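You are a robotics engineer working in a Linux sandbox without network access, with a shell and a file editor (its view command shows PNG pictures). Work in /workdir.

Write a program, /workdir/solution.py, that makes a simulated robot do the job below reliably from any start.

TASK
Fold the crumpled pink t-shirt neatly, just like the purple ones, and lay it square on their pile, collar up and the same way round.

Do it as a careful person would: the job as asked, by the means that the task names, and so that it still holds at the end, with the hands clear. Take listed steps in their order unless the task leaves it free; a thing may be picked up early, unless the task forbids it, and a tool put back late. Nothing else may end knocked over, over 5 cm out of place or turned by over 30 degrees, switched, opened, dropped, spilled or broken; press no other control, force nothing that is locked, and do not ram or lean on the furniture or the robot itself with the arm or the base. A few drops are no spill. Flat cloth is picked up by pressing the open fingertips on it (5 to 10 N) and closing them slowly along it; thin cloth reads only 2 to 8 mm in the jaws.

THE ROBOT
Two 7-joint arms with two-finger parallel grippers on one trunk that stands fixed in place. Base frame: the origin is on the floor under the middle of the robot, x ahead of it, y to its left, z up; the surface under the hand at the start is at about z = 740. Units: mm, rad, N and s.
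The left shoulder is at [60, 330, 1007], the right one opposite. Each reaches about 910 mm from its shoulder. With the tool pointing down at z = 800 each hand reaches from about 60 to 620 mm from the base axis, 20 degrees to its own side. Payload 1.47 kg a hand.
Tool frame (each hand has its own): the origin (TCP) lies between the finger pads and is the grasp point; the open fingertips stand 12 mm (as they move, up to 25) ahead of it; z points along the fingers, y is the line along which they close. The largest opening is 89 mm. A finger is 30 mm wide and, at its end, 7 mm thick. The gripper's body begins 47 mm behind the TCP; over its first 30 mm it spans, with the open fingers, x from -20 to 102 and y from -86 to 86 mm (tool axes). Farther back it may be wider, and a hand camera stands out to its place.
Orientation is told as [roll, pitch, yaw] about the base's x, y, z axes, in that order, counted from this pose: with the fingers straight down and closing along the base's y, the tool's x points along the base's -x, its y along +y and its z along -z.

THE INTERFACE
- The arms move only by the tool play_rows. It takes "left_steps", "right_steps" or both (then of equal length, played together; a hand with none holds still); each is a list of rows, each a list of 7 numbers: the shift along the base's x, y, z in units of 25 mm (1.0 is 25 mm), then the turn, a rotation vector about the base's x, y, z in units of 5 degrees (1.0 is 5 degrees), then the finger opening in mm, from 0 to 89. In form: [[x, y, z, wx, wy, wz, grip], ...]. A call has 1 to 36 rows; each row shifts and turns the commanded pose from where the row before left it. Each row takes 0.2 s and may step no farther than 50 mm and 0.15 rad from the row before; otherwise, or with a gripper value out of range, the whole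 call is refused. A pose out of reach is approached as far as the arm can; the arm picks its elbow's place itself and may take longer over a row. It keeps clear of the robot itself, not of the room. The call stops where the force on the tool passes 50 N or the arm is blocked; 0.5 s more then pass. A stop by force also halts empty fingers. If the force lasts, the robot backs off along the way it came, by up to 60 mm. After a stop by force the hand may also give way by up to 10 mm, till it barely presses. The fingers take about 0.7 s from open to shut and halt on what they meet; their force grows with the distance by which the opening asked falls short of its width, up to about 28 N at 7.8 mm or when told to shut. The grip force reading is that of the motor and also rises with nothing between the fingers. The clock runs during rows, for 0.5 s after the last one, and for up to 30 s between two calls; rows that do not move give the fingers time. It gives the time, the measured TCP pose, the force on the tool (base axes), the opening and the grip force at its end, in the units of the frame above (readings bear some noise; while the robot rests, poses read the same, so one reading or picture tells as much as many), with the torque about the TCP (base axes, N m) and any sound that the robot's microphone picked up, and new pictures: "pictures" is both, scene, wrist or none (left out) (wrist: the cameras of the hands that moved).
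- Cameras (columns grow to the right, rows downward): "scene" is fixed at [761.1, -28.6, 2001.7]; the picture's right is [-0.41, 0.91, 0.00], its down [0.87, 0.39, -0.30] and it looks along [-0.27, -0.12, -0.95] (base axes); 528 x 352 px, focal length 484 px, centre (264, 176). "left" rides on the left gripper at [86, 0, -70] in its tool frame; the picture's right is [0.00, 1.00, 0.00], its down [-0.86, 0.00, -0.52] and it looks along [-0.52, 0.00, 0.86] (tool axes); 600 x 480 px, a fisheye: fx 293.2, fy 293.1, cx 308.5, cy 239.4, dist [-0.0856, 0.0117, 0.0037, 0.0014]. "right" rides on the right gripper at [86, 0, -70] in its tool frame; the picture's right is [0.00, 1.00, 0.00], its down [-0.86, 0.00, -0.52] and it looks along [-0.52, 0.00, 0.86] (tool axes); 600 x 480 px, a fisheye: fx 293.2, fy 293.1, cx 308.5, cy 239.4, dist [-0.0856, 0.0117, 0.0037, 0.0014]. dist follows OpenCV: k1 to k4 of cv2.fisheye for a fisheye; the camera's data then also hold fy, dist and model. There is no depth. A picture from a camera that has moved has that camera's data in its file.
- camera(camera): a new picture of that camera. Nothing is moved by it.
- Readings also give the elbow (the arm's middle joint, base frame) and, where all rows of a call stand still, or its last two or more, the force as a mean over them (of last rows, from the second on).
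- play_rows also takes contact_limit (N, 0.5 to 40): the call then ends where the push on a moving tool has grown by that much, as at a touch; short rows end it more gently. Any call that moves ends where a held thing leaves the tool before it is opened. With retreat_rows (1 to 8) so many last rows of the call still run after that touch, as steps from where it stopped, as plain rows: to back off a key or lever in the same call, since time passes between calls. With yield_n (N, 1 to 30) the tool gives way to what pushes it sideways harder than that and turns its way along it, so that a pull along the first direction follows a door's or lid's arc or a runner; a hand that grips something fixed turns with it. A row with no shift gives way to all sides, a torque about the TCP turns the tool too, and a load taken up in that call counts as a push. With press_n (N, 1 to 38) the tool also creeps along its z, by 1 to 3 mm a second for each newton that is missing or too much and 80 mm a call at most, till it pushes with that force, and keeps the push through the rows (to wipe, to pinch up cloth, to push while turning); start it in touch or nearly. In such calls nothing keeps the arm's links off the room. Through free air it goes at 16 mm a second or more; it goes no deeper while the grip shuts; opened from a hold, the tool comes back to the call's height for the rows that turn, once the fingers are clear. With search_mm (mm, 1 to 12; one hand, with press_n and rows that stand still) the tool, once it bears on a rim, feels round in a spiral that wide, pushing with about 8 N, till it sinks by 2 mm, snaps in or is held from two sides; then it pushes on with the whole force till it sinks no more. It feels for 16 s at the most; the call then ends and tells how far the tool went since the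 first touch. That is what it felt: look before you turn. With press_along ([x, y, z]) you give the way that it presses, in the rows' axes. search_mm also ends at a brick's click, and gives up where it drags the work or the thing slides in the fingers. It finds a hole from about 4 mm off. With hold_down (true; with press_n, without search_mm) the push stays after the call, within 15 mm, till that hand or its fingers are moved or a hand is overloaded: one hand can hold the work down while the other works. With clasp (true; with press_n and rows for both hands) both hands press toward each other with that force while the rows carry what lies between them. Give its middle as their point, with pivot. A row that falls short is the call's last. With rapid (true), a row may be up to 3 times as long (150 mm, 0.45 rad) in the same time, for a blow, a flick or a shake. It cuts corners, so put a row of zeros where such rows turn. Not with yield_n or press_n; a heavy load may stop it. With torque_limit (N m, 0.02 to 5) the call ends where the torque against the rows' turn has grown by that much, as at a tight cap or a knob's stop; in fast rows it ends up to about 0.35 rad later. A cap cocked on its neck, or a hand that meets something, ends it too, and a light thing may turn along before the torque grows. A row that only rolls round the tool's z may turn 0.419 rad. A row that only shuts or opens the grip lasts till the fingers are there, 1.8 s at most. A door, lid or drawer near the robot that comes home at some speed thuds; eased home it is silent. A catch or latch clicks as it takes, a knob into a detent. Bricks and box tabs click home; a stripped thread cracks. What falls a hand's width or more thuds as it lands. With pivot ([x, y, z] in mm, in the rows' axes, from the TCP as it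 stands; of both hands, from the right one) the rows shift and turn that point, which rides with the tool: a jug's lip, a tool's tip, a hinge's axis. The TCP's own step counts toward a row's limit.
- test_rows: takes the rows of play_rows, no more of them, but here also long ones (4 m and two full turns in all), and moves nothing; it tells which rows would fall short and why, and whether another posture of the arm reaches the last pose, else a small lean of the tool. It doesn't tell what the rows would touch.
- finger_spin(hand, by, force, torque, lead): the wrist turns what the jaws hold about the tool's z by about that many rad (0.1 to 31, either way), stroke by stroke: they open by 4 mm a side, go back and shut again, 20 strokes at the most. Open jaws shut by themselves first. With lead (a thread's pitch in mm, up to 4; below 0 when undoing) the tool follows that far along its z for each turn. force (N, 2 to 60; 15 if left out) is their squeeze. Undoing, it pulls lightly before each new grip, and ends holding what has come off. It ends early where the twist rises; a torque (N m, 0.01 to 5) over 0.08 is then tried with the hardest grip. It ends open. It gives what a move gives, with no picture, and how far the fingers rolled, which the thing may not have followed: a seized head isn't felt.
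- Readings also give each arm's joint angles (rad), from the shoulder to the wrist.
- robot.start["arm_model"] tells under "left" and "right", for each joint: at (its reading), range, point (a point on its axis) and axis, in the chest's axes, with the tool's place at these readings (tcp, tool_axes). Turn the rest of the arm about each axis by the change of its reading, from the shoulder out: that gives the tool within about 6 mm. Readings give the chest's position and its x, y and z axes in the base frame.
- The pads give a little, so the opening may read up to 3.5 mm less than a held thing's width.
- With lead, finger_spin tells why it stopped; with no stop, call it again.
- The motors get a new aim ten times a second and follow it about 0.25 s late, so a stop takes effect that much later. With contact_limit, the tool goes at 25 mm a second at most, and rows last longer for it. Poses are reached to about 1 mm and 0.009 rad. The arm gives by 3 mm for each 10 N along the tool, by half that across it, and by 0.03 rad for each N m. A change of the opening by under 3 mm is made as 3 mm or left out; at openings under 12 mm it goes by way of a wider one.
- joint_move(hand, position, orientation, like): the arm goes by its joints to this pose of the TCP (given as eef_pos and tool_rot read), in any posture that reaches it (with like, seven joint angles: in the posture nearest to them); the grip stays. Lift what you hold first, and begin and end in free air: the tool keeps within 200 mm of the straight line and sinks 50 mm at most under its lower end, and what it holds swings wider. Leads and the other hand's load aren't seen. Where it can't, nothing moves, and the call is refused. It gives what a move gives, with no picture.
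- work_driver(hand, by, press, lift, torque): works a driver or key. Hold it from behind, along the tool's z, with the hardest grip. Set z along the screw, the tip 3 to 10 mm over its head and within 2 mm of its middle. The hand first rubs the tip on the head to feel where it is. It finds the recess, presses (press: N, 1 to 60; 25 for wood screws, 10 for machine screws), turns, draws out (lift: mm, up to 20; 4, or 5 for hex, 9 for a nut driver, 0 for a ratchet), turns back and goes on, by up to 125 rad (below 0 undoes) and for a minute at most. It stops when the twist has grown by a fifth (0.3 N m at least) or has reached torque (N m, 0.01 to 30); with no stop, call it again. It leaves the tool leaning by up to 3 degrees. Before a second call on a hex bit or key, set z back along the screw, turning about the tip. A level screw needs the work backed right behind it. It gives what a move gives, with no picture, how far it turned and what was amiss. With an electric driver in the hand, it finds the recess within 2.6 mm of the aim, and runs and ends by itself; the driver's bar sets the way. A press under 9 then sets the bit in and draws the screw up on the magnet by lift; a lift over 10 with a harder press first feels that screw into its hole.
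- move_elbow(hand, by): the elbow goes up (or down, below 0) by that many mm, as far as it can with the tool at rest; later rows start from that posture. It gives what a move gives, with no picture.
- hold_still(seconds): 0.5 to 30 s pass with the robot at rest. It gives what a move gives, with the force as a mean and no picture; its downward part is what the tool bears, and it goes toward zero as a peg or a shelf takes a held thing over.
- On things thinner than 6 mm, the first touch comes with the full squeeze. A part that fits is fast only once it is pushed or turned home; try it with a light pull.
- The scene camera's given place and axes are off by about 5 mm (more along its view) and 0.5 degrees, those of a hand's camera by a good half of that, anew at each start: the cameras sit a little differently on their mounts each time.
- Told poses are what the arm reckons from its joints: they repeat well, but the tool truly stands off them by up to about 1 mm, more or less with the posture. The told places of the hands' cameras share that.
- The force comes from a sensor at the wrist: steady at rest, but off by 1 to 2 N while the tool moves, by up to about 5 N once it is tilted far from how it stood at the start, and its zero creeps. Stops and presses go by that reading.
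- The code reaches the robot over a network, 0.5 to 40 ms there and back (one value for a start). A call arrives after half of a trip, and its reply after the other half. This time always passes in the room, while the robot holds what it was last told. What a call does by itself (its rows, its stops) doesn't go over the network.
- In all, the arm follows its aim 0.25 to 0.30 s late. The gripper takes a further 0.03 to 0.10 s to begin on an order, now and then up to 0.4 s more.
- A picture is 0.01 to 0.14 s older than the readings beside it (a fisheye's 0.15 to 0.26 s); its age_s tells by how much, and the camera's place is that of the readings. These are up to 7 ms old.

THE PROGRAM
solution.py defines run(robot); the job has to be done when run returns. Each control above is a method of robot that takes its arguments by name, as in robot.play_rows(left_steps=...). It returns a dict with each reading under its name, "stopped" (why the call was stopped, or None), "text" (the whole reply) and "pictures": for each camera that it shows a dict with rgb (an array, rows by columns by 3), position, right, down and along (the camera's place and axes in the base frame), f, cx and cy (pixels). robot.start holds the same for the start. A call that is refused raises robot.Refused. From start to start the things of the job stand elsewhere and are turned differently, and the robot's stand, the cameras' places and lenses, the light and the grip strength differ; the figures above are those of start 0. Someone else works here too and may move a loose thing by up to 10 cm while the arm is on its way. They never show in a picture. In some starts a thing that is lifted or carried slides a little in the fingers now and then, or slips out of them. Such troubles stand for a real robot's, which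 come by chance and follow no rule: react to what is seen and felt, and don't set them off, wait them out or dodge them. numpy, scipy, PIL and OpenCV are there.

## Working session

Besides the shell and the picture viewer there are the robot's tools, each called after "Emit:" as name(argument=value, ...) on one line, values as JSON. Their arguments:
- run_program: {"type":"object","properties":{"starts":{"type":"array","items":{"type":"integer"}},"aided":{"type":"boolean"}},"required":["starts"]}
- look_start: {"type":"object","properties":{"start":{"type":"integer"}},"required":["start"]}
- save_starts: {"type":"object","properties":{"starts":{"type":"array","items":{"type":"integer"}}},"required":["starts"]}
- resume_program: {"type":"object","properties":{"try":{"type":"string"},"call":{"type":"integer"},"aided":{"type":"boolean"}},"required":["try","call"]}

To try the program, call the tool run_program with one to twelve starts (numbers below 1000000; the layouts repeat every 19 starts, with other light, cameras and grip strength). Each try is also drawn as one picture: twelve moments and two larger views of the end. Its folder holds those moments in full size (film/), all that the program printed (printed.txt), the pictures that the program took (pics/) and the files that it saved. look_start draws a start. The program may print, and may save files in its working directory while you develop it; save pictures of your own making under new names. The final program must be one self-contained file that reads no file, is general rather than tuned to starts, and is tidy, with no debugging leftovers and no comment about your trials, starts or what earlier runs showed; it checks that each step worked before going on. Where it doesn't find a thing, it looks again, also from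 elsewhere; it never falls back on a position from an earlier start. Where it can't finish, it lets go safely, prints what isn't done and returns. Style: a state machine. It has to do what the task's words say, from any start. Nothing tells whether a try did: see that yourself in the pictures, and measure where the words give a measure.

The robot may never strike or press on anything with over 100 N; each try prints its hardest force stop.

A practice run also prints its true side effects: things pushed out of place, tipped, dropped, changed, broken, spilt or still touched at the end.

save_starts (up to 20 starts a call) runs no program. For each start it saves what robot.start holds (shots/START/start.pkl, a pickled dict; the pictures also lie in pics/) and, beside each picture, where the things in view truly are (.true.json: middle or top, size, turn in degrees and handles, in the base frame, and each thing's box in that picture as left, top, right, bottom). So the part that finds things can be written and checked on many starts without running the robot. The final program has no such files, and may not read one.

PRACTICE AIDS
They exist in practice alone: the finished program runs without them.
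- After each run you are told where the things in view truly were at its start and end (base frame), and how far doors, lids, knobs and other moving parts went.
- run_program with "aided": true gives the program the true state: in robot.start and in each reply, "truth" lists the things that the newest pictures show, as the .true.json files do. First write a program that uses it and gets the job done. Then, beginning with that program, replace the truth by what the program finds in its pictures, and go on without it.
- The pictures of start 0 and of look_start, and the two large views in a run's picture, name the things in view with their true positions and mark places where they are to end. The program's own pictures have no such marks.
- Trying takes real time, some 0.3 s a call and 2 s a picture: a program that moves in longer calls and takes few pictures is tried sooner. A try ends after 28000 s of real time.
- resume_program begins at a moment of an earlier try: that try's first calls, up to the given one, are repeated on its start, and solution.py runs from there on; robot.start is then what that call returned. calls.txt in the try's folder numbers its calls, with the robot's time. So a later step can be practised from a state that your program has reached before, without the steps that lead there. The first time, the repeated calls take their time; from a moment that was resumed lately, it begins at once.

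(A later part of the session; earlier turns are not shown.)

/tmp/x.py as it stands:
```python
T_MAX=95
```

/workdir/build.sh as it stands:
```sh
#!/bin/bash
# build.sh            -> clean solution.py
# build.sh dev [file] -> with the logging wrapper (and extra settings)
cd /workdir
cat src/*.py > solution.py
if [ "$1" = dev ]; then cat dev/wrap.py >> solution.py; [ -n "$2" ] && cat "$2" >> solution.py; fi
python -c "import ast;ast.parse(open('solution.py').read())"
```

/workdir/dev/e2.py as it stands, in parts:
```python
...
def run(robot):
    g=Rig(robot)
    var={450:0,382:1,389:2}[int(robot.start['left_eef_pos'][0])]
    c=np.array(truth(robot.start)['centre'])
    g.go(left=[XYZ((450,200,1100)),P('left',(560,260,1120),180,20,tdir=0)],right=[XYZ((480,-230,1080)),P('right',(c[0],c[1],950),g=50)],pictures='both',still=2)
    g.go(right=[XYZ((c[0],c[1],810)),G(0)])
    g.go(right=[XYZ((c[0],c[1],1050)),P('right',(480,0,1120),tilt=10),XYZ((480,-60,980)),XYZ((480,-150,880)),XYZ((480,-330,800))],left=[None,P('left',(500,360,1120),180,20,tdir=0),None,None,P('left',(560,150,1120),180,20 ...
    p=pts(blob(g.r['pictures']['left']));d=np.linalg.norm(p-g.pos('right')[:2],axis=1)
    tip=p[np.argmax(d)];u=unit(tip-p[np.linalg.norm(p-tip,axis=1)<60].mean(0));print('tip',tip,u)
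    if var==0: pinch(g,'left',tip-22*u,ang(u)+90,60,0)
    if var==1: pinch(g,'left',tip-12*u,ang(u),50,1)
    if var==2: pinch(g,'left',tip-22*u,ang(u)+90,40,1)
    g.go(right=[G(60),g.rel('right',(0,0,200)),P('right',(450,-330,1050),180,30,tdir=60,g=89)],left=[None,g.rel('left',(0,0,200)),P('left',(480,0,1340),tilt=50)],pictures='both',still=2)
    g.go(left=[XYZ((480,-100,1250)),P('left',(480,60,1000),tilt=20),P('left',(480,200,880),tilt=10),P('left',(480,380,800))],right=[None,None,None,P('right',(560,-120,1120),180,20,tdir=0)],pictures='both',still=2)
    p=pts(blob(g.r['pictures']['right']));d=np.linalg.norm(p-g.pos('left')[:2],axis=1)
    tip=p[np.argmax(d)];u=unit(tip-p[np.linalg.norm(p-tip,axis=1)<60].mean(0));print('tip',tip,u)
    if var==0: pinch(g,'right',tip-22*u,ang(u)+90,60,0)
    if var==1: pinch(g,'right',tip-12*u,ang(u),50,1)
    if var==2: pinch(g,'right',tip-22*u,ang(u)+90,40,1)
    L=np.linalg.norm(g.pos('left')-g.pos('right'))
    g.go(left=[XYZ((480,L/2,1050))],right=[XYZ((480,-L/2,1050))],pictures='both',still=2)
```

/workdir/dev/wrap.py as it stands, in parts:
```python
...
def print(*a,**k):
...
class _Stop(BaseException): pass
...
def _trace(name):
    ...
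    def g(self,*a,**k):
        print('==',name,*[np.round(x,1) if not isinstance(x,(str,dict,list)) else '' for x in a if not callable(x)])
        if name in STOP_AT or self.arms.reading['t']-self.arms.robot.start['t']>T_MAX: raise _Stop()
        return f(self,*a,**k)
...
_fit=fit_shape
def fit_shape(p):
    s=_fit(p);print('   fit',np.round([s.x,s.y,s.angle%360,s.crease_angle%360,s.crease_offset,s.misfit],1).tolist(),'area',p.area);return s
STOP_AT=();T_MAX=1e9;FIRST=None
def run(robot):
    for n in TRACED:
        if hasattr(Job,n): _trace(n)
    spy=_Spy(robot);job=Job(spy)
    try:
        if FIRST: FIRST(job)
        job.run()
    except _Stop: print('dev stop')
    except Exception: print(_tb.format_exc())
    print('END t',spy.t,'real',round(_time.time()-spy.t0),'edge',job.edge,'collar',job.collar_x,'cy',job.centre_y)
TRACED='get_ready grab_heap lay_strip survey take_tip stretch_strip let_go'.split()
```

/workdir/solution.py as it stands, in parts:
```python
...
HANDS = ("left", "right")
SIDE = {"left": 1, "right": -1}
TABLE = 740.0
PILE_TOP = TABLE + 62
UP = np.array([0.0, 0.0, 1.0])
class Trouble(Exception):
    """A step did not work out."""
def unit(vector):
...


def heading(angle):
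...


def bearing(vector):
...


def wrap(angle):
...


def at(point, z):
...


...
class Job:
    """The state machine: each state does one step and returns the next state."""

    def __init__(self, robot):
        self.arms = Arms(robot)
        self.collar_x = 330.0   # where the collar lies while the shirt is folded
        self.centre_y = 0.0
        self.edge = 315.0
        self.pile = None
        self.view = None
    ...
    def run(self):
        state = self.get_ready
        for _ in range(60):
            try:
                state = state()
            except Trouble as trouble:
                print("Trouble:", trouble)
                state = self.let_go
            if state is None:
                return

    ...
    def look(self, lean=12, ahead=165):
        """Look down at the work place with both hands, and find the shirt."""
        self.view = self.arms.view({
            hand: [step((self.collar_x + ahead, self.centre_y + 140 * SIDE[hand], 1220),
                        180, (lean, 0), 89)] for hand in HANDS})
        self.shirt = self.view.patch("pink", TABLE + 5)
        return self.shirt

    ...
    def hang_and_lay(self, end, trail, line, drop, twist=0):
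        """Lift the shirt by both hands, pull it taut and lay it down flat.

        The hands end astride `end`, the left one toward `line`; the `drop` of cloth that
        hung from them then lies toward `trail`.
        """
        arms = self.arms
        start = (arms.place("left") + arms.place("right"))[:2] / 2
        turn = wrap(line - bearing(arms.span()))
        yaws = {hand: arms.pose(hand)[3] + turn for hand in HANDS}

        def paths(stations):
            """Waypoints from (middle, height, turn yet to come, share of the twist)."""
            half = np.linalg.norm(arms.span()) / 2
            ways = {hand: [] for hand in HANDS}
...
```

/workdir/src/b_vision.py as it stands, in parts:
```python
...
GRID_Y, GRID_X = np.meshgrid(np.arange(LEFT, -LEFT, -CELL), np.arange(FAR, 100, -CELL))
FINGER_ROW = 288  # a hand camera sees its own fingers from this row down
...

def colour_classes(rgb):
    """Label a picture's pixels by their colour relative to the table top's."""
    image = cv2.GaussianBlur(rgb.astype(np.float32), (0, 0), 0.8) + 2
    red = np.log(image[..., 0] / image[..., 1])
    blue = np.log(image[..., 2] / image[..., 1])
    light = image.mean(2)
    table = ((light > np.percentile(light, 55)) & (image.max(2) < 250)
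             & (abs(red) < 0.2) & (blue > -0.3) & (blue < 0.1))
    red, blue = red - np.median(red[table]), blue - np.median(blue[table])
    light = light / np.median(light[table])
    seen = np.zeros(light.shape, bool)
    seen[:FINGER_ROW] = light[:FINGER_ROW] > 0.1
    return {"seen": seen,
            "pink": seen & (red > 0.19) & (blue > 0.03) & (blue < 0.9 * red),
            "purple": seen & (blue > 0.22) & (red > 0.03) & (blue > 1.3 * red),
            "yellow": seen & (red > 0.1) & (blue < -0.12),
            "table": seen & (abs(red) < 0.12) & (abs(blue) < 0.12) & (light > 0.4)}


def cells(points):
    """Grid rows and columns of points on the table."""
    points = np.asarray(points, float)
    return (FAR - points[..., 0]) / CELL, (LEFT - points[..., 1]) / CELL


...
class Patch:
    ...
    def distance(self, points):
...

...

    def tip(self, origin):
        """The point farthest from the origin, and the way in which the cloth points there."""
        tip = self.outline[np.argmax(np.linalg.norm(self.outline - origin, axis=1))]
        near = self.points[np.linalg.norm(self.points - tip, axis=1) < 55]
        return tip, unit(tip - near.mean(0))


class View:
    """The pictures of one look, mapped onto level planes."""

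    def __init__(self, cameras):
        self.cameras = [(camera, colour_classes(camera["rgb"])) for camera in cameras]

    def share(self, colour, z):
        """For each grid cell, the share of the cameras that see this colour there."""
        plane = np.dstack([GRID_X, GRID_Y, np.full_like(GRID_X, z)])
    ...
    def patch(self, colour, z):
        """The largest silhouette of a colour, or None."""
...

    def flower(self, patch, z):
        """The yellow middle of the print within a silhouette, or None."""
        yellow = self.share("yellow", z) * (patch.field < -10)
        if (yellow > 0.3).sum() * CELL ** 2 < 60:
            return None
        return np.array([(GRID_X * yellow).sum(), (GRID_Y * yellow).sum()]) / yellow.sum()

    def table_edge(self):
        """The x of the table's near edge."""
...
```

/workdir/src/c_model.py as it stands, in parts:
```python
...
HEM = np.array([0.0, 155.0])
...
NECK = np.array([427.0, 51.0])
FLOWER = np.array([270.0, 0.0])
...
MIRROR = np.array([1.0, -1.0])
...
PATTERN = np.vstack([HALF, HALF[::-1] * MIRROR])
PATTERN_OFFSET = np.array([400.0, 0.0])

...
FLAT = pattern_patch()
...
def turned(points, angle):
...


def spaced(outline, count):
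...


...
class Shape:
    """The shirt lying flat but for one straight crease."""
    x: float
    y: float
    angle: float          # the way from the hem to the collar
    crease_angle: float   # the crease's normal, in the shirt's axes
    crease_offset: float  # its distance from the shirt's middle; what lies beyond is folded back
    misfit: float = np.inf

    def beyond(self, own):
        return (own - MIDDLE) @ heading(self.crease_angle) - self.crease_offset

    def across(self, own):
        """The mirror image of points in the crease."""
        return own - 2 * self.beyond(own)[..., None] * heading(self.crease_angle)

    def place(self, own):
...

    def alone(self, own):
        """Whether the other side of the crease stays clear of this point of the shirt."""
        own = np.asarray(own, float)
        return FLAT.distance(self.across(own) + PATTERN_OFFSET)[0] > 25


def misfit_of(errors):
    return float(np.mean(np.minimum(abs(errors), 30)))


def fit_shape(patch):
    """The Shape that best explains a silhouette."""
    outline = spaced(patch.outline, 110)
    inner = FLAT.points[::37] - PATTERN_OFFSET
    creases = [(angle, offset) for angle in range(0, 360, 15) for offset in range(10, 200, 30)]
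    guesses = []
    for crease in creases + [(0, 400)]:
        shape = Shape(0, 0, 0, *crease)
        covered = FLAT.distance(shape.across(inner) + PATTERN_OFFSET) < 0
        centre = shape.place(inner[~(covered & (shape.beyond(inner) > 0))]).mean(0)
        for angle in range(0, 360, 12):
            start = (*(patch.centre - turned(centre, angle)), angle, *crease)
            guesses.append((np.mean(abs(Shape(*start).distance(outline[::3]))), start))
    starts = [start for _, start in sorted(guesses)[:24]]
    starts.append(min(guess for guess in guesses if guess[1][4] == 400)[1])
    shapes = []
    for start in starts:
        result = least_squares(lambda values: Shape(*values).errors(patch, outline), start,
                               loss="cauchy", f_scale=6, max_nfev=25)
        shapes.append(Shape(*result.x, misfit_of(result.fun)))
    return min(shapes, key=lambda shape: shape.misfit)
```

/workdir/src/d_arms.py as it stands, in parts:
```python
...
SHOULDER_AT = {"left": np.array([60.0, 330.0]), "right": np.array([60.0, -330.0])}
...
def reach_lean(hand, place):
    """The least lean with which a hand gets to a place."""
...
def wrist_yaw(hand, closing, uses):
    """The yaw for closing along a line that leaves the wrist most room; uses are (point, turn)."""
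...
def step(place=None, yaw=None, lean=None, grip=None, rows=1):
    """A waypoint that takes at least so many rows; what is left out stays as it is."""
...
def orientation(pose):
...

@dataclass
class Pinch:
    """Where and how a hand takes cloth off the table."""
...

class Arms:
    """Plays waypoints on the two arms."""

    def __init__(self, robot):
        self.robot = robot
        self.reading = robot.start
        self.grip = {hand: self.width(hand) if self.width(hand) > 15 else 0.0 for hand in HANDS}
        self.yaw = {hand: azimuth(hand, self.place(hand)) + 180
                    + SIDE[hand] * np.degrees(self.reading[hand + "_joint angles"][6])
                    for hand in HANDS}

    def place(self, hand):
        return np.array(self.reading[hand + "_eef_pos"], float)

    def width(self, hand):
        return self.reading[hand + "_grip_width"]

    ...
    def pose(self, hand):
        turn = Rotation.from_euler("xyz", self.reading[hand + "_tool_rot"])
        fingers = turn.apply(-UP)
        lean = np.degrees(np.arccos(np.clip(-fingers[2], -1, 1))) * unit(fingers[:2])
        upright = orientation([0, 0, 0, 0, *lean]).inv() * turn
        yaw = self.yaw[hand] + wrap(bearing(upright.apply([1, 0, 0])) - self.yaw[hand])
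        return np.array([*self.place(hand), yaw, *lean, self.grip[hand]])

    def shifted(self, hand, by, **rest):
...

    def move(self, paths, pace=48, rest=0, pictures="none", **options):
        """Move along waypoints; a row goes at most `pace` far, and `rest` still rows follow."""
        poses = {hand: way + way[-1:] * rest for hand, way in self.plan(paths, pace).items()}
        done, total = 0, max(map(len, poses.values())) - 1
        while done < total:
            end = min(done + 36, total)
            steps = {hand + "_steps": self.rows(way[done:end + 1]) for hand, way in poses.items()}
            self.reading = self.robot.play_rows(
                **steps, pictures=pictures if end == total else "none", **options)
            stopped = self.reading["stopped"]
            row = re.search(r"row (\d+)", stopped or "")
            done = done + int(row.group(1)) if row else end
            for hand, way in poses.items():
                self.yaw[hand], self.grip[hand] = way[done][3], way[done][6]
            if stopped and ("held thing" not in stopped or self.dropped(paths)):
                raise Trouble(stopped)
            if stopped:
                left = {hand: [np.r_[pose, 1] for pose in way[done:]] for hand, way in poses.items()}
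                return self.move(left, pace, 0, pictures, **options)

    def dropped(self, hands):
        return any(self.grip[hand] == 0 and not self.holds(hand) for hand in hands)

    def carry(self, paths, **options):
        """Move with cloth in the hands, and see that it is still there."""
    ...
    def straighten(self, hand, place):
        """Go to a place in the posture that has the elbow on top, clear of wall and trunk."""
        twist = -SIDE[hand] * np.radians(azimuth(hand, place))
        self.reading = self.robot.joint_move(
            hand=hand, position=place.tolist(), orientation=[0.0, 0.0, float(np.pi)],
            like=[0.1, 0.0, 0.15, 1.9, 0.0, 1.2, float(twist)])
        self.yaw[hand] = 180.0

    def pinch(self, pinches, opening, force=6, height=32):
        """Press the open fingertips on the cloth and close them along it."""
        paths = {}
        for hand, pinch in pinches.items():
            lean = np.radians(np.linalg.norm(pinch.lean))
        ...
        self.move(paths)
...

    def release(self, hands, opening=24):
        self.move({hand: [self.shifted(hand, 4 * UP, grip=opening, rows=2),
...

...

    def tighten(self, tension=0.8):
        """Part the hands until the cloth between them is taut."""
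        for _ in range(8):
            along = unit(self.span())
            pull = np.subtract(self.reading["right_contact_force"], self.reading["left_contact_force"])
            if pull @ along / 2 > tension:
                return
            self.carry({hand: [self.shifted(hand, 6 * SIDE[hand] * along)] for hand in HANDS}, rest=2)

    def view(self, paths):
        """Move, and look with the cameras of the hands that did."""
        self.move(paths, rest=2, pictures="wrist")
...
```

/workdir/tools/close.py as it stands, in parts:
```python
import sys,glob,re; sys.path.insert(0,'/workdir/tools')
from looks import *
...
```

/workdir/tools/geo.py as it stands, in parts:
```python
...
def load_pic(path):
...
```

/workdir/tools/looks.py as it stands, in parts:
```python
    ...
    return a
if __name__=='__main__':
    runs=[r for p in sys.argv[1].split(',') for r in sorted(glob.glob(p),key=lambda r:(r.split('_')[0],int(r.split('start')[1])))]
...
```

View /workdir/view/m1.png

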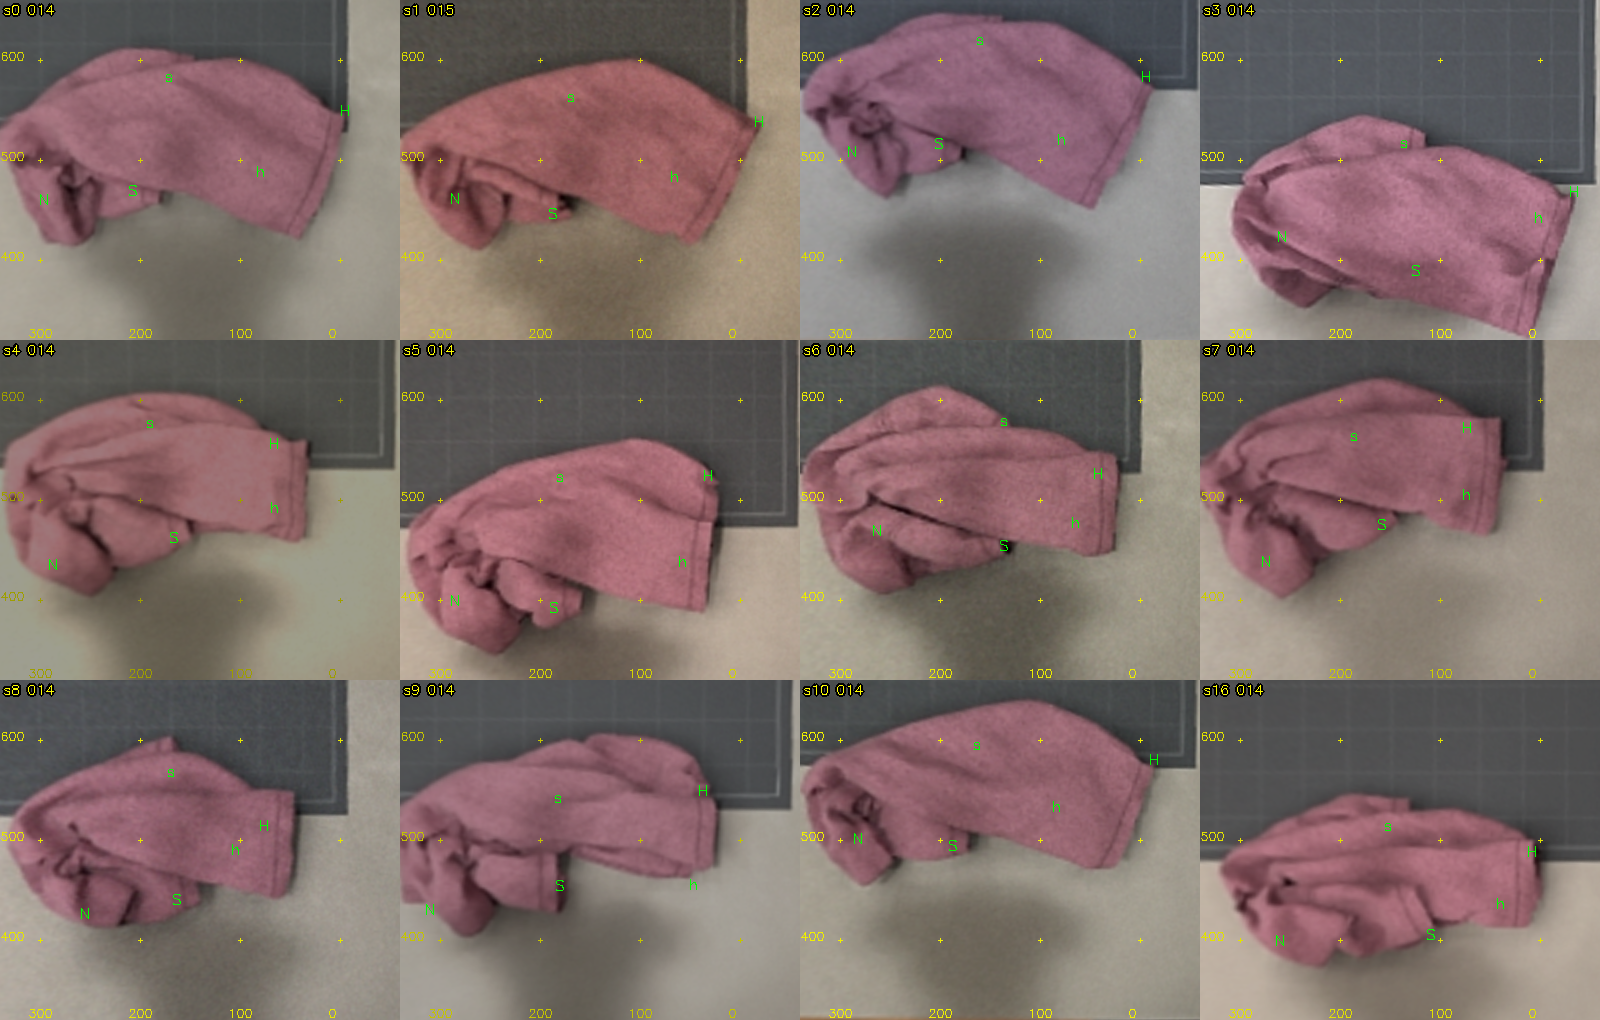

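View /workdir/view/m.png

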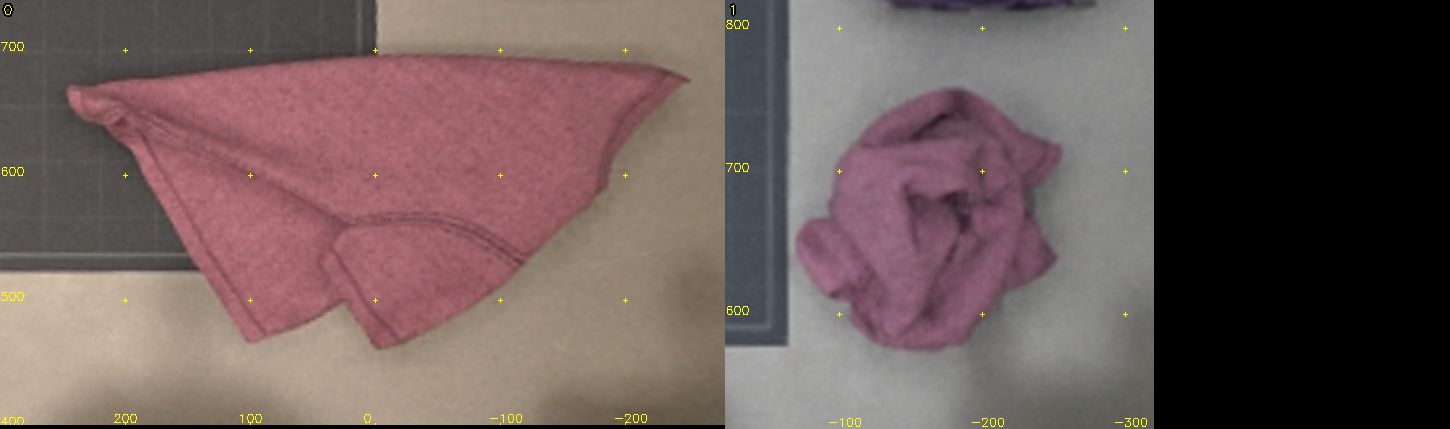

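```bash
cd /workdir; python - <<'EOF'
import re
p='src/b_vision.py';s=open(p).read()
a=s.index('def colour_classes');b=s.index('def cells')
s=s[:a]+'''def tones(rgb):
    """A picture's redness, blueness and brightness."""
    image = cv2.GaussianBlur(rgb.astype(np.float32), (0, 0), 0.8) + 2
    return np.log(image[..., 0] / image[..., 1]), np.log(image[..., 2] / image[..., 1]), image.mean(2)


def table_tones(rgb):
    """The tones of the table top in a picture that shows much of it."""
    red, blue, light = tones(rgb)
    table = ((light > np.percentile(light, 55)) & (rgb.max(2) < 250)
             & (abs(red) < 0.2) & (blue > -0.3) & (blue < 0.1))
    return [np.median(tone[table]) for tone in (red, blue, light)]


def colour_classes(rgb, table):
    """Label a picture's pixels by their colour relative to the table top's."""
    red, blue, light = tones(rgb)
    red, blue, light = red - table[0], blue - table[1], light / table[2]
    seen = light > 0.1
    seen[FINGER_ROW:] = False
    return {"seen": seen,
            "pink": seen & (red > 0.19) & (blue > 0.03) & (blue < 0.9 * red),
            "purple": seen & (blue > 0.22) & (red > 0.03) & (blue > 1.3 * red),
            "yellow": seen & (red > 0.1) & (blue < -0.12),
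            "table": seen & (abs(red) < 0.12) & (abs(blue) < 0.12) & (light > 0.4)}


'''+s[b:]
a=s.index('    def tip(self');b=s.index('class View')
s=s[:a]+'''    def nearest(self, point):
        return self.outline[np.argmin(np.linalg.norm(self.outline - point, axis=1))]

    def farthest(self, point):
        return self.outline[np.argmax(np.linalg.norm(self.outline - point, axis=1))]

    def around(self, point):
        return self.points[np.linalg.norm(self.points - point, axis=1) < 40]

    def outward(self, point):
        """The way out of the silhouette at a point of its outline."""
        return unit(point - self.around(point).mean(0))


'''+s[b:]
s=s.replace('''    def __init__(self, cameras):
        self.cameras = [(camera, colour_classes(camera["rgb"])) for camera in cameras]
''','''    def __init__(self, cameras, tables):
        self.cameras = [(camera, colour_classes(camera["rgb"], table))
                        for camera, table in zip(cameras, tables)]
''')
s=s.replace('''    def flower(self''','''    def border(self, point, outward, band, z):
        """The outermost cloth within a narrow band through a point of the shirt's rim."""
        pink = self.share("pink", z) > 0.5
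        offsets = np.c_[GRID_X[pink], GRID_Y[pink]] - point
        along, aside = offsets @ outward, offsets @ heading(bearing(outward) + 90)
        near = (abs(along) < 45) & (abs(aside) < band)
        if near.sum() < 10 or along[near].max() > 40:
            raise Trouble("the shirt's rim is not where it was")
        return point + offsets[near & (along > along[near].max() - 3)].mean(0) + 2 * outward

    def flower(self''')
open(p,'w').write(s)

p='src/c_model.py';s=open(p).read()
a=s.index('    def alone');b=s.index('def misfit_of')
s=s[:a]+'''    def alone(self, own):
        """Whether the other side of the crease stays clear of this point of the shirt."""
        return FLAT.distance(self.across(own) + PATTERN_OFFSET)[0] > 18

    def way(self, own, direction):
        """The bearing on the table of a direction at a point of the shirt."""
        return bearing(self.place(own + direction) - self.place(own))


'''+s[b:]
s=s.replace('''def misfit_of(errors):
    return float(np.mean(np.minimum(abs(errors), 30)))


''','''def refined(start, patch, outline):
    result = least_squares(lambda values: Shape(*values).errors(patch, outline), start,
                           loss="cauchy", f_scale=6, max_nfev=25)
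    errors = abs(result.fun)
    return Shape(*result.x, misfit=np.minimum(errors, 30).mean(), worst=errors.max())


''')
s=s.replace('''    misfit: float = np.inf
''','''    misfit: float = np.inf  # mean and largest distance from the silhouette that was seen
    worst: float = np.inf
''')
a=s.index('def fit_shape')
s=s[:a]+'''def fit_shape(patch):
    """The Shape that best explains a silhouette, and the best one without a crease."""
    outline = spaced(patch.outline, 110)
    inner = FLAT.points[::37] - PATTERN_OFFSET

    def best(creases, tries):
        guesses = []
        for crease in creases:
            shape = Shape(0, 0, 0, *crease)
            covered = FLAT.distance(shape.across(inner) + PATTERN_OFFSET) < 0
            centre = shape.place(inner[~(covered & (shape.beyond(inner) > 0))]).mean(0)
            for angle in range(0, 360, 12):
                start = (*(patch.centre - turned(centre, angle)), angle, *crease)
                guesses.append((np.mean(abs(Shape(*start).distance(outline[::3]))), start))
        shapes = [refined(start, patch, outline) for _, start in sorted(guesses)[:tries]]
        return min(shapes, key=lambda shape: shape.misfit)

    flat = best([(0, 400)], 4)
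    creased = best([(angle, offset) for angle in range(0, 360, 15) for offset in range(10, 200, 30)], 30)
    return (creased if creased.misfit < flat.misfit - 1.5 else flat), flat


'''
open(p,'w').write(s)

p='src/d_arms.py';s=open(p).read()
a=s.index('@dataclass\nclass Pinch');b=s.index('class Arms')
s=s[:a]+'''def level_lean(hand, point, yaw):
    """A lean that reaches a point of the table and keeps both fingertips level if it can."""
    lean = reach_lean(hand, at(point, TABLE + 25))
    along = unit(lean) @ heading(yaw)
    return heading(yaw) * np.linalg.norm(lean) / along if abs(along) > 0.5 else lean


@dataclass
class Pinch:
    """Where and how a hand takes the shirt's rim off the table."""
    point: np.ndarray    # on the rim
    outward: np.ndarray
    yaw: float
    lean: np.ndarray
    inset: float = 5     # of the fingers' middle from the rim
    band: float = 6      # how far to the side the pinch may move to take the outermost cloth


'''+s[b:]
s=s.replace('''        self.reading = robot.start
''','''        self.reading = robot.start
        self.table_tones = {}
''')
s=s.replace('''                return self.move(left, pace, 0, pictures, **options)
''','''                return self.move(left, pace, 0, pictures, **options)
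        short = max(np.linalg.norm(way[-1][:3] - self.place(hand)) for hand, way in poses.items())
        if short > 25 and "press_n" not in options:
            raise Trouble("a hand did not get to its place")
''')
a=s.index('    def pinch(self');b=s.index('    def release')
s=s[:a]+'''    def pinch(self, pinches, opening=26, force=6, height=32):
        """Find the rim from close above, press the open fingertips on it and close them."""
        def over(pinch, point, by):
            lean = np.radians(np.linalg.norm(pinch.lean))
            z = TABLE + height + 24 * (np.cos(lean) - 1) + 15 * np.sin(lean)
            back = orientation([0, 0, 0, 0, *pinch.lean]).apply(UP)
            return step(at(point, z) + by * back, pinch.yaw, pinch.lean, opening)

        self.move({hand: [over(pinch, pinch.point, 125)] for hand, pinch in pinches.items()},
                  rest=1, pictures="wrist")
        paths = {}
        for hand, pinch in pinches.items():
            rim = self.seen([hand]).border(pinch.point, pinch.outward, pinch.band, TABLE + 6)
            paths[hand] = [over(pinch, rim - pinch.inset * pinch.outward, by) for by in (45, 0)]
        self.move(paths)
        self.move({hand: [step(rows=3), step(grip=0)] for hand in pinches},
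                  press_n=force, press_along=[0, 0, -1])
        if self.dropped(pinches):
            raise Trouble("the pinch caught no cloth")

'''+s[b:]
a=s.index('    def view(self')
s=s[:a]+'''    def seen(self, hands):
        """The view that these hands' cameras had at the end of the last move."""
        cameras = [self.reading["pictures"][hand] for hand in hands]
        for hand, camera in zip(hands, cameras):
            if hand not in self.table_tones:
                self.table_tones[hand] = table_tones(camera["rgb"])
        return View(cameras, [self.table_tones[hand] for hand in hands])

    def view(self, places, lean=12):
        """Look down from these places."""
        self.move({hand: [step(place, 180, (lean, 0), 89)] for hand, place in places.items()},
                  rest=1, pictures="wrist")
        return self.seen(places)


'''
open(p,'w').write(s)
EOF
cat > src/e_job.py <<'EOF'
# ---------------------------------------------------------------- the job

@dataclass
class Hold:
    """A pair of places on the shirt's rim by which two hands can spread it."""
    point: np.ndarray    # the one at +v; the other is its mirror image
    outward: np.ndarray
    by_hem: bool = False


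HOLDS = (Hold(np.array([367.0, 165.0]), unit([0.85, 0.53])),
         Hold(np.array([394.0, 120.0]), unit([0.9, 0.43])),
         Hold(HEM, unit([-1, 1]), by_hem=True))


class Job:
    """The state machine: each state does one step and returns the next state."""

    def __init__(self, robot):
        self.arms = Arms(robot)
        self.collar_x = 330.0   # where the collar lies while the shirt is folded
        self.centre_y = 0.0
        self.edge = 315.0
        self.pile = None
        self.view = None
        self.shirt = None
        self.shape = None
        self.released = []      # where the hands last left the shirt

    def run(self, state=None):
        state = state or self.get_ready
        for _ in range(60):
            try:
                state = state()
            except Trouble as trouble:
                print("Trouble:", trouble)
                state = self.let_go
            if state is None:
                return

    # ------------------------------------------------------------ looking

    def look(self, lean=12, ahead=165):
        """Look down at the work place with both hands, and find the shirt."""
        self.view = self.arms.view({hand: (self.collar_x + ahead, self.centre_y + 140 * side, 1220)
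                                    for hand, side in SIDE.items()}, lean)
        self.shirt = self.view.patch("pink", TABLE + 5)
        return self.shirt

    def get_ready(self):
        arms = self.arms
        arms.move({"left": [step((480, 200, 1150), 180, (0, 0))]})
        arms.straighten("right", np.array([520.0, -150.0, 1100.0]))
        self.look(ahead=110)
        self.edge = self.view.table_edge()
        self.look(lean=35, ahead=260)
        self.pile = self.view.patch("purple", PILE_TOP - 10)
        pile_near = self.pile.points[:, 0].min()
        self.collar_x = max(self.edge + 15, min(330, pile_near - 470))
        self.centre_y = max(0, min(self.pile.centre[1], -190) + 240)
        return self.hang_up

    # ------------------------------------------------------------ unfolding

    def survey(self):
        """Look at the shirt and choose how to get it flatter."""
        self.shape, flat = fit_shape(self.look())
        face_up = self.view.flower(self.shirt, TABLE + 5) is not None
        in_place = (abs(wrap(flat.angle - 180)) < 10
                    and np.hypot(flat.x - self.collar_x - 220, flat.y - self.centre_y) < 45)
        if in_place and not face_up and flat.misfit < 3 and flat.worst < 20:
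            self.shape = flat
            return self.fold_sides
        return self.spread if self.shape.misfit < 5.5 and self.free_hold() else self.hang_up

    def hang_up(self):
        """Hang the shirt up by its sharpest corner and lay it down lengthwise, still holding on."""
        arms = self.arms
        x, y = self.shirt.centre
        arms.move({"left": [step((430, 500, 1150), 180, (0, 0))]})
        shirt = arms.view({"right": (np.clip(x - 90, 420, 640), np.clip(y, -310, 150), 1180)},
                          20).patch("pink", TABLE + 15)

        def bluntness(point):
            far = np.linalg.norm(point - SHOULDER_AT["right"]) > 800
            tried = any(np.linalg.norm(point - place) < 90 for place in self.released)
            return len(shirt.around(point)) + 1000 * far + 300 * tried

        self.pinch_tip("right", shirt, min(shirt.outline[::2], key=bluntness))
        top = np.array([self.edge + 200, 240, 1245])
        end = np.array([self.edge + 200, -290, TABLE + 35])
        yaw = wrist_yaw("right", 90, [(top, 0), (end, 0)])
        lift = at(arms.place("right"), 1050)
        arms.carry({"right": [step(lift, lean=reach_lean("right", lift)),
                              step(top, yaw, reach_lean("right", top))]}, rest=3)
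        way = [top + (end - top) * (1, aside, down) for aside, down in ((0.3, 0.36), (0.6, 0.7), (0.9, 1), (1, 1))]
        arms.carry({"right": [step(place, lean=reach_lean("right", place)) for place in way]})
        return self.stretch

    def pinch_tip(self, hand, shirt, tip):
        outward = shirt.outward(tip)
        yaw = wrist_yaw(hand, bearing(outward), [(tip, 0)])
        self.arms.pinch({hand: Pinch(tip, outward, yaw, level_lean(hand, tip, yaw), inset=7, band=20)})

    def stretch(self):
        """Take the corner that hung lowest too, and lay the shirt down taut between the two."""
        arms = self.arms
        shirt = arms.view({"left": (self.edge + 170, 150, 1150)}).patch("pink", TABLE + 10)
        self.pinch_tip("left", shirt, shirt.farthest(arms.place("right")[:2]))
        turns = {hand: 180 - arms.pose(hand)[3] for hand in HANDS}
        self.hang_and_lay(np.array([self.collar_x + 360, 0]), 180, 90, 335, turns)
        return self.survey

    def free_hold(self):
        """The first hold whose two places show on the outline, with no other cloth on them."""
        def free(own):
            at_crease = abs(self.shape.beyond(own)) < 25
            shows = abs(self.shirt.distance(self.shape.place(own))[0]) < (28 if at_crease else 16)
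            return shows and (at_crease or self.shape.alone(own))

        for hold in HOLDS:
            apart = np.linalg.norm(self.shape.place(hold.point) - self.shape.place(hold.point * MIRROR))
            if free(hold.point) and free(hold.point * MIRROR) and apart > 190:
                return hold
        return None

    def left_hand_side(self):
        """The side (sign of v) that the left hand must hold to lay the shirt face down, or None."""
        shape, flower = self.shape, self.view.flower(self.shirt, TABLE + 5)
        if flower is None and not shape.alone(FLOWER):
            return None
        return 1 if (flower is not None) == (shape.beyond(FLOWER) < 0) else -1

    def spread(self):
        """Lift the shirt by both shoulders, or else by the hem, and lay it out collar near."""
        shape, hold = self.shape, self.free_hold()
        span = shape.place(hold.point) - shape.place(hold.point * MIRROR)
        side = self.left_hand_side() or (1 if span[1] > 0 else -1)
        crossed = abs(wrap(bearing(side * span) - 90)) > 105
        side = -side if crossed else side
        line, twist = 90, 0 if hold.by_hem else 35
        if hold.by_hem:
            end, trail = np.array([self.collar_x + 440, self.centre_y]), 180
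        elif crossed:  # a quarter turn now; the hands change shoulders for the next one
            line = -5
            end, trail = np.array([self.edge + 270, max(-40, self.pile.points[:, 1].max() + 90)]), 85
        else:
            end, trail = np.array([self.collar_x + 437 - hold.point[0], self.centre_y]), 0
        pinches, turns = {}, {}
        for hand in HANDS:
            mirror = np.array([1, side * SIDE[hand]])
            own, along_rim = hold.point * mirror, turned(hold.outward, 90) * mirror
            point = self.shirt.nearest(shape.place(own))
            outward = self.shirt.outward(point)
            laid = line + 90 + bearing(turned(hold.outward, 90) * (1, -SIDE[hand]))
            turns[hand] = wrap(laid - shape.way(own, along_rim))
            goal = end + SIDE[hand] * hold.point[1] * heading(line)
            uses = [(point, 0), (goal, turns[hand]),
                    (goal + 350 * heading(trail), turns[hand] - SIDE[hand] * twist)]
            yaw = wrist_yaw(hand, bearing(outward), uses)
            pinches[hand] = Pinch(point, outward, yaw, level_lean(hand, point, yaw),
                                  inset=7 if hold.by_hem else 5)
        self.arms.pinch(pinches)
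        drop = NECK[0] if hold.by_hem else hold.point[0]
        self.hang_and_lay(end, trail, line, drop, turns, twist)
        return self.survey

    def hang_and_lay(self, end, trail, line, drop, turns, twist=0):
        """Lift the shirt by both hands, pull it taut and lay it down flat.

        The hands end astride `end`, the left one toward `line`, each turned by its entry in
        `turns`; the `drop` of cloth that hung from them then lies toward `trail`. On the way
        down they are twisted outward, so that the sleeves land on top of the body.
        """
        arms = self.arms
        start = (arms.place("left") + arms.place("right"))[:2] / 2
        swing = wrap(line - bearing(arms.span()))
        yaws = {hand: arms.pose(hand)[3] for hand in HANDS}

        def paths(stations):
            """Waypoints from (middle, height, share of the turns, share of the twist)."""
            half = np.linalg.norm(arms.span()) / 2
            ways = {hand: [] for hand in HANDS}
            for middle, z, turning, twisting in stations:
                for hand, side in SIDE.items():
                    place = at(middle + side * half * heading(line - swing * (1 - turning)), z)
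                    yaw = yaws[hand] + turning * turns[hand] - side * twist * twisting
                    ways[hand].append(step(place, yaw, reach_lean(hand, place)))
            return ways

        top, high, low = end + (drop - 15) * heading(trail), TABLE + drop + 30, TABLE + 32
        rest = np.array([np.clip(top[0], 450, 560), (top[1] + end[1]) / 2])
        arms.carry(paths([(start, TABLE + 70, 0, 0)]
                         + [(start + (rest - start) * share, TABLE + 70 + (drop - 40) * share, share, share)
                            for share in (0.25, 0.5, 0.75, 1)]), rest=2)
        arms.tighten()
        arms.carry(paths([(top, high, 1, 1)]), pace=40, rest=2)
        descent = ((0.02, 0.1, 1), (0.3, 0.37, 1), (0.6, 0.67, 1), (0.9, 0.95, 0), (1, 1, 0))
        arms.carry(paths([(top + (end - top) * far, high + (low - high) * down, 1, twisting)
                          for far, down, twisting in descent]), pace=40)
        self.released = [arms.place(hand)[:2] for hand in HANDS]
        arms.release(HANDS)

    def let_go(self):
        self.arms.release(HANDS, opening=50)
        self.released = []
        return self.survey

    def fold_sides(self):
        return None


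def run(robot):
    Job(robot).run()
EOF
python - <<'EOF'
p='/workdir/src/d_arms.py';s=open(p).read()
a=s.index('    def tighten');b=s.index('    def seen')
s=s[:a]+'''    def tighten(self, tension=0.8):
        """Part the hands until the cloth between them is taut."""
        for _ in range(16):
            along = unit(self.span())
            pull = np.subtract(self.reading["right_contact_force"], self.reading["left_contact_force"])
            if pull @ along / 2 > tension:
                return
            by = 6 if pull @ along / 2 > 0.35 else 10
            self.carry({hand: [self.shifted(hand, by * SIDE[hand] * along)] for hand in HANDS}, rest=2)

'''+s[b:]
open(p,'w').write(s)
p='/workdir/dev/wrap.py';s=open(p).read()
s=s.replace('''    s=_fit(p);print('   fit',np.round([s.x,s.y,s.angle%360,s.crease_angle%360,s.crease_offset,s.misfit],1).tolist(),'area',p.area);return s''','''    r=_fit(p);print('   fit',*[np.round([s.x,s.y,s.angle%360,s.crease_angle%360,s.crease_offset,s.misfit,s.worst],1).tolist() for s in r],'area',p.area);return r
_border=View.border
def _b(self,point,outward,band,z):
    r=_border(self,point,outward,band,z);print('   border',np.round(point),'out',round(bearing(outward)),'along',round((r-point)@outward,1),'shift',np.round(r-point,1));return r
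View.border=_b''')
s=s.replace("TRACED='get_ready grab_heap lay_strip survey take_tip stretch_strip let_go'.split()","TRACED='get_ready hang_up stretch survey spread hang_and_lay let_go fold_sides'.split()")
s=s.replace("if name in STOP_AT or self.arms.reading['t']-self.arms.robot.start['t']>T_MAX: raise _Stop()","if name in STOP_AT or (name not in('survey','hang_and_lay','stretch') and self.arms.reading['t']-self.arms.robot.start['t']>T_MAX): raise _Stop()")
s=s.replace("        job.run()","        job.run(first)").replace("        if FIRST: FIRST(job)","        first=FIRST(job) if FIRST else None")
open(p,'w').write(s)
EOF
cat > tools/mock.py <<'EOF'
"""Kinematics-free mock with a drawn shirt: catches plain errors only."""
import sys,os,pickle,copy; sys.path.insert(0,'/workdir/tools')
import numpy as np, geo, cv2
from scipy.spatial.transform import Rotation as Rot
class Refused(Exception): pass
CAM=geo.load_pic('/workdir/runs/012_start2/pics/069_left.png')
UV=np.dstack(np.meshgrid(np.arange(600),np.arange(480)))
RAYS=geo.ray({**CAM,'right':[1,0,0],'down':[0,1,0],'along':[0,0,1]},UV)
class Mock:
    Refused=Refused
    def __init__(s,scenes):
        s.start=pickle.load(open('/workdir/shots/2/start.pkl','rb'));s.r={k:v for k,v in s.start.items() if k not in('pictures','truth')};s.scenes=list(scenes);s.r['text']='';s.r['stopped']=None
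    def pic(s,h):
        R=Rot.from_euler('xyz',s.r[h+'_tool_rot']).as_matrix()@np.diag([-1.,1,-1]);c=dict(CAM)
        A=np.array([[0,1,0],[-0.857,0,-0.515],[-0.515,0,0.857]])@R.T;c['right'],c['down'],c['along']=A;c['position']=np.array(s.r[h+'_eef_pos'])+R@[86,0,-70]
        d=RAYS@A;im=np.zeros((480,600,3),np.uint8)
        def plane(z): return (c['position']+d*((z-c['position'][2])/np.minimum(d[...,2],-1e-3))[...,None])[...,:2]
        P=plane(742);im[:]=(150,150,150);im[P[...,0]<315]=(150,90,40)
        for poly,z,col in s.scenes[0]:
            M=np.zeros((1400,1400),np.uint8)
            for q in poly: cv2.fillPoly(M,[np.round(np.array(q)[:,::-1]+(700,0)).astype(np.int32)],1)
            P=plane(z).astype(np.float32);im[cv2.remap(M,P[...,1]+700,P[...,0],0)>0]=col
        c['rgb']=im;return c
    def out(s,pic):
        r=copy.deepcopy(s.r);r['pictures']={h:s.pic(h) for h in('left','right')} if pic!='none' else {}
        return r
    def play_rows(s,pictures='none',**kw):
        n=None;opened=False
        for h in('left','right'):
            rows=kw.get(h+'_steps')
            if rows is None: continue
            assert 1<=len(rows)<=36 and n in(None,len(rows));n=len(rows)
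            for r in rows:
                assert all(type(v) is float and np.isfinite(v) for v in r),r
                k=3 if kw.get('rapid') else 1
                assert np.linalg.norm(r[:3])*25<=50*k and np.radians(np.linalg.norm(r[3:6])*5)<=0.15*k,r
                s.r[h+'_eef_pos']=(np.array(s.r[h+'_eef_pos'])+25*np.array(r[:3])).tolist()
                s.r[h+'_tool_rot']=(Rot.from_rotvec(np.array(r[3:6])*5,degrees=True)*Rot.from_euler('xyz',s.r[h+'_tool_rot'])).as_euler('xyz').tolist()
                opened|=s.r[h+'_grip_width']==5 and r[6]>5;s.r[h+'_grip_width']=max(r[6],5.0)
        if opened and len(s.scenes)>1: s.scenes.pop(0)
        d=np.subtract(s.r['left_eef_pos'],s.r['right_eef_pos']);d/=np.linalg.norm(d)
        s.r['t']+=0.2*n+0.5;s.r['right_contact_force']=d.round(1).tolist();s.r['left_contact_force']=(-d).round(1).tolist()
        return s.out(pictures)
    def joint_move(s,hand,position,orientation,like):
        s.r[hand+'_eef_pos']=position;s.r[hand+'_tool_rot']=orientation;s.r['t']+=2
        return s.out('none')
    def test_rows(s,**kw): return {'text':'every row is in reach','stopped':None}
os.chdir('/tmp');ns={};exec(open('/workdir/solution.py').read(),ns)
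PINK=(170,116,139);PURPLE=(105,90,133);YELLOW=(190,140,70)
def box(x0,x1,y0,y1): return [(x0,y0),(x1,y0),(x1,y1),(x0,y1)]
def pile(x=941,y=-194): return [([box(x-110,x+110,y-90,y+90)],802,PURPLE),([box(x-52,x-32,y-10,y+10)],802,YELLOW)]
def shirt(*a,flower=False):
    s=ns['Shape'](*a);O=ns['FLAT'].outline-ns['PATTERN_OFFSET'];b=s.beyond(O)>0
    f=s.place(ns['FLOWER'])
    return [([s.place(O[k]) for k in(b,~b) if k.any()],744,PINK)]+[([box(f[0]-10,f[0]+10,f[1]-10,f[1]+10)],745,YELLOW)]*flower
def go(scenes):
    ns['run'](Mock(scenes));print(open('/tmp/log.txt').read())
if __name__=='__main__':
    go([pile()+x for x in([([[(450,-280),(600,-200),(560,150),(480,100)]],744,PINK)],shirt(590,0,180,0,98),shirt(550,20,180,0,400,flower=True),shirt(585,120,265,0,400),shirt(550,48,180,0,400))])
EOF
echo "T_MAX=150" > /tmp/x.py; ./build.sh dev /tmp/x.py; python tools/mock.py | sed -E 's/ F\[[^]]*\]//g; s/ e\[[^]]*\] q\[[^]]*\]//g' | cut -c1-150
```

```text
== get_ready
#1 t=5.1 n=23 dt=5.1 real=0  L[480,200,1150,180,0,0] w88.8
#2 t=7.1 n=0 dt=2.0 real=0  R[520,-150,1100,180,0,0] w88.8
#3 t=8.6 n=5 dt=1.5 real=0 PIC L[440,140,1220,180,12,0] w89.0 R[440,-140,1220,180,12,0] w89.0
#4 t=10.1 n=5 dt=1.5 real=0 PIC L[590,140,1220,180,35,0] w89.0 R[590,-140,1220,180,35,0] w89.0
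== hang_up
#5 t=12.4 n=9 dt=2.3 real=0  L[430,500,1150,180,0,0] w89.0
#6 t=13.7 n=4 dt=1.3 real=0 PIC R[482,-95,1180,180,20,0] w89.0
#7 t=15.8 n=8 dt=2.1 real=0 PIC R[452,-272,897,142,0,0] w26.0
   border [ 452. -272.] out -128 along 5.3 shift [-0.2 -6.6]
#8 t=16.9 n=3 dt=1.1 real=0  R[456,-273,772,142,0,0] w26.0
#9 t=18.2 n=4 dt=1.3 real=0  R[456,-273,772,142,0,0] w5.0
#10 t=22.9 n=21 dt=4.7 real=0  R[516,240,1245,180,28,35] w5.0
#11 t=27.0 n=18 dt=4.1 real=0  R[516,-290,775,180,0,0] w5.0
== stretch
#12 t=29.3 n=9 dt=2.3 real=0 PIC L[486,150,1150,180,12,0] w89.0
#13 t=31.2 n=7 dt=1.9 real=0 PIC L[558,146,897,153,0,0] w26.0
   border [558. 146.] out 63 along 1.3 shift [0.6 1.1]
#14 t=32.3 n=3 dt=1.1 real=0  L[555,141,772,153,0,0] w26.0
#15 t=33.6 n=4 dt=1.3 real=0  L[555,141,772,153,0,0] w5.0
== hang_and_lay [691.   0.] 180 90 335 
#16 t=36.3 n=11 dt=2.7 real=0  L[450,216,1105,180,0,0] w5.0 R[450,-216,1105,180,0,0] w5.0
#17 t=37.6 n=4 dt=1.3 real=0  L[371,216,1105,180,0,0] w5.0 R[371,-216,1105,180,0,0] w5.0
#18 t=40.9 n=14 dt=3.3 real=0  L[691,216,772,180,0,0] w5.0 R[691,-216,772,180,0,0] w5.0
#19 t=42.6 n=6 dt=1.7 real=0  L[691,216,889,180,0,0] w24.0 R[691,-216,889,180,0,0] w24.0
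== survey
#20 t=45.1 n=10 dt=2.5 real=0 PIC L[496,183,1220,180,12,0] w89.0 R[496,-97,1220,180,12,0] w89.0
   fit [588.0, -0.0, 180.0, 360.0, 94.1, 0.4, 3.0] [589.6, 0.4, 180.0, 0.0, 400.0, 9.5, 116.5] area 106080.0
== spread
#21 t=47.8 n=11 dt=2.7 real=1 PIC L[773,188,892,133,15,-16] w26.0 R[771,-184,893,222,15,13] w26.0
   border [804. 154.] out 43 along 0.4 shift [-0.3  0.9]
   border [ 802. -156.] out -48 along 0.4 shift [0.8 0.3]
#22 t=48.9 n=3 dt=1.1 real=0  L[799,150,776,133,15,-16] w26.0 R[798,-151,776,222,15,13] w26.0
#23 t=50.2 n=4 dt=1.3 real=0  L[799,150,776,133,15,-16] w5.0 R[798,-151,776,222,15,13] w5.0
== hang_and_lay [771.   42.9] 180 90 427.0  0
#24 t=53.9 n=16 dt=3.7 real=0  L[450,193,1197,133,0,0] w5.0 R[450,-107,1197,222,0,0] w5.0
#25 t=55.4 n=5 dt=1.5 real=0  L[359,193,1197,133,0,0] w5.0 R[359,-107,1197,222,0,0] w5.0
#26 t=59.7 n=19 dt=4.3 real=0  L[771,193,772,133,7,-1] w5.0 R[771,-107,772,222,12,4] w5.0
#27 t=61.4 n=6 dt=1.7 real=0  L[771,193,889,133,7,-1] w24.0 R[771,-107,889,222,12,4] w24.0
== survey
#28 t=63.9 n=10 dt=2.5 real=0 PIC L[496,183,1220,180,12,0] w89.0 R[496,-97,1220,180,12,0] w89.0
   fit [549.9, 20.4, 180.0, 0.0, 400.0, 0.9, 2.7] [549.9, 20.4, 180.0, 0.0, 400.0, 0.9, 2.7] area 141464.0
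== spread
#29 t=67.8 n=17 dt=3.9 real=1 PIC L[400,184,897,236,0,0] w26.0 R[400,-144,897,304,0,0] w26.0
   border [400. 184.] out 146 along 1.7 shift [-1.4  0.9]
   border [ 400. -144.] out -146 along 1.8 shift [-1.5 -1.1]
#30 t=68.9 n=3 dt=1.1 real=0  L[403,182,772,236,0,0] w26.0 R[403,-142,772,304,0,0] w26.0
#31 t=70.2 n=4 dt=1.3 real=0  L[403,182,772,236,0,0] w5.0 R[403,-142,772,304,0,0] w5.0
== hang_and_lay [586. -16.] 85 -5 367.0  35
#32 t=75.3 n=23 dt=5.1 real=0  L[722,145,1137,106,21,-6] w5.0 R[398,173,1137,244,4,6] w5.0
#33 t=77.2 n=7 dt=1.9 real=0  L[778,321,1137,106,29,0] w5.0 R[455,349,1137,244,22,38] w5.0
#34 t=80.7 n=15 dt=3.5 real=0  L[748,-30,772,141,19,-10] w5.0 R[424,-2,772,209,0,0] w5.0
#35 t=82.4 n=6 dt=1.7 real=0  L[748,-30,889,141,19,-10] w24.0 R[424,-2,889,209,0,0] w24.0
== survey
#36 t=85.1 n=11 dt=2.7 real=0 PIC L[496,183,1220,180,12,0] w89.0 R[496,-97,1220,180,12,0] w89.0
   fit [585.0, 119.8, 265.0, 0.0, 400.0, 1.1, 3.3] [585.0, 119.8, 265.0, 0.0, 400.0, 1.1, 3.3] area 141192.0
== spread
#37 t=87.6 n=10 dt=2.5 real=1 PIC L[408,-16,897,141,0,0] w26.0 R[717,-56,897,209,8,4] w26.0
   border [408. -16.] out -129 along 1.2 shift [-0.3 -1.4]
   border [734. -46.] out -61 along 0.5 shift [-0.  -0.6]
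#38 t=88.7 n=3 dt=1.1 real=0  L[411,-13,772,141,0,0] w26.0 R[732,-42,774,209,8,4] w26.0
#39 t=90.0 n=4 dt=1.3 real=0  L[411,-13,772,141,0,0] w5.0 R[732,-42,774,209,8,4] w5.0
== hang_and_lay [401.   42.9] 0 90 367.0  35
#40 t=94.3 n=19 dt=4.3 real=0  L[560,204,1137,21,0,0] w5.0 R[560,-118,1137,159,0,0] w5.0
#41 t=96.2 n=7 dt=1.9 real=0  L[753,204,1137,21,25,-5] w5.0 R[753,-118,1137,159,29,9] w5.0
#42 t=99.7 n=15 dt=3.5 real=0  L[401,204,772,56,0,0] w5.0 R[401,-118,772,124,0,0] w5.0
#43 t=101.4 n=6 dt=1.7 real=0  L[401,204,889,56,0,0] w24.0 R[401,-118,889,124,0,0] w24.0
== survey
#44 t=105.3 n=17 dt=3.9 real=0 PIC L[496,183,1220,180,12,0] w89.0 R[496,-97,1220,180,12,0] w89.0
   fit [549.8, 47.7, 180.0, 0.0, 400.0, 1.0, 3.3] [549.8, 47.7, 180.0, 0.0, 400.0, 1.0, 3.3] area 141208.0
== fold_sides
END t 105.30000000000001 real 5 edge 316.0 collar 331.0 cy 42.90262390670554
```

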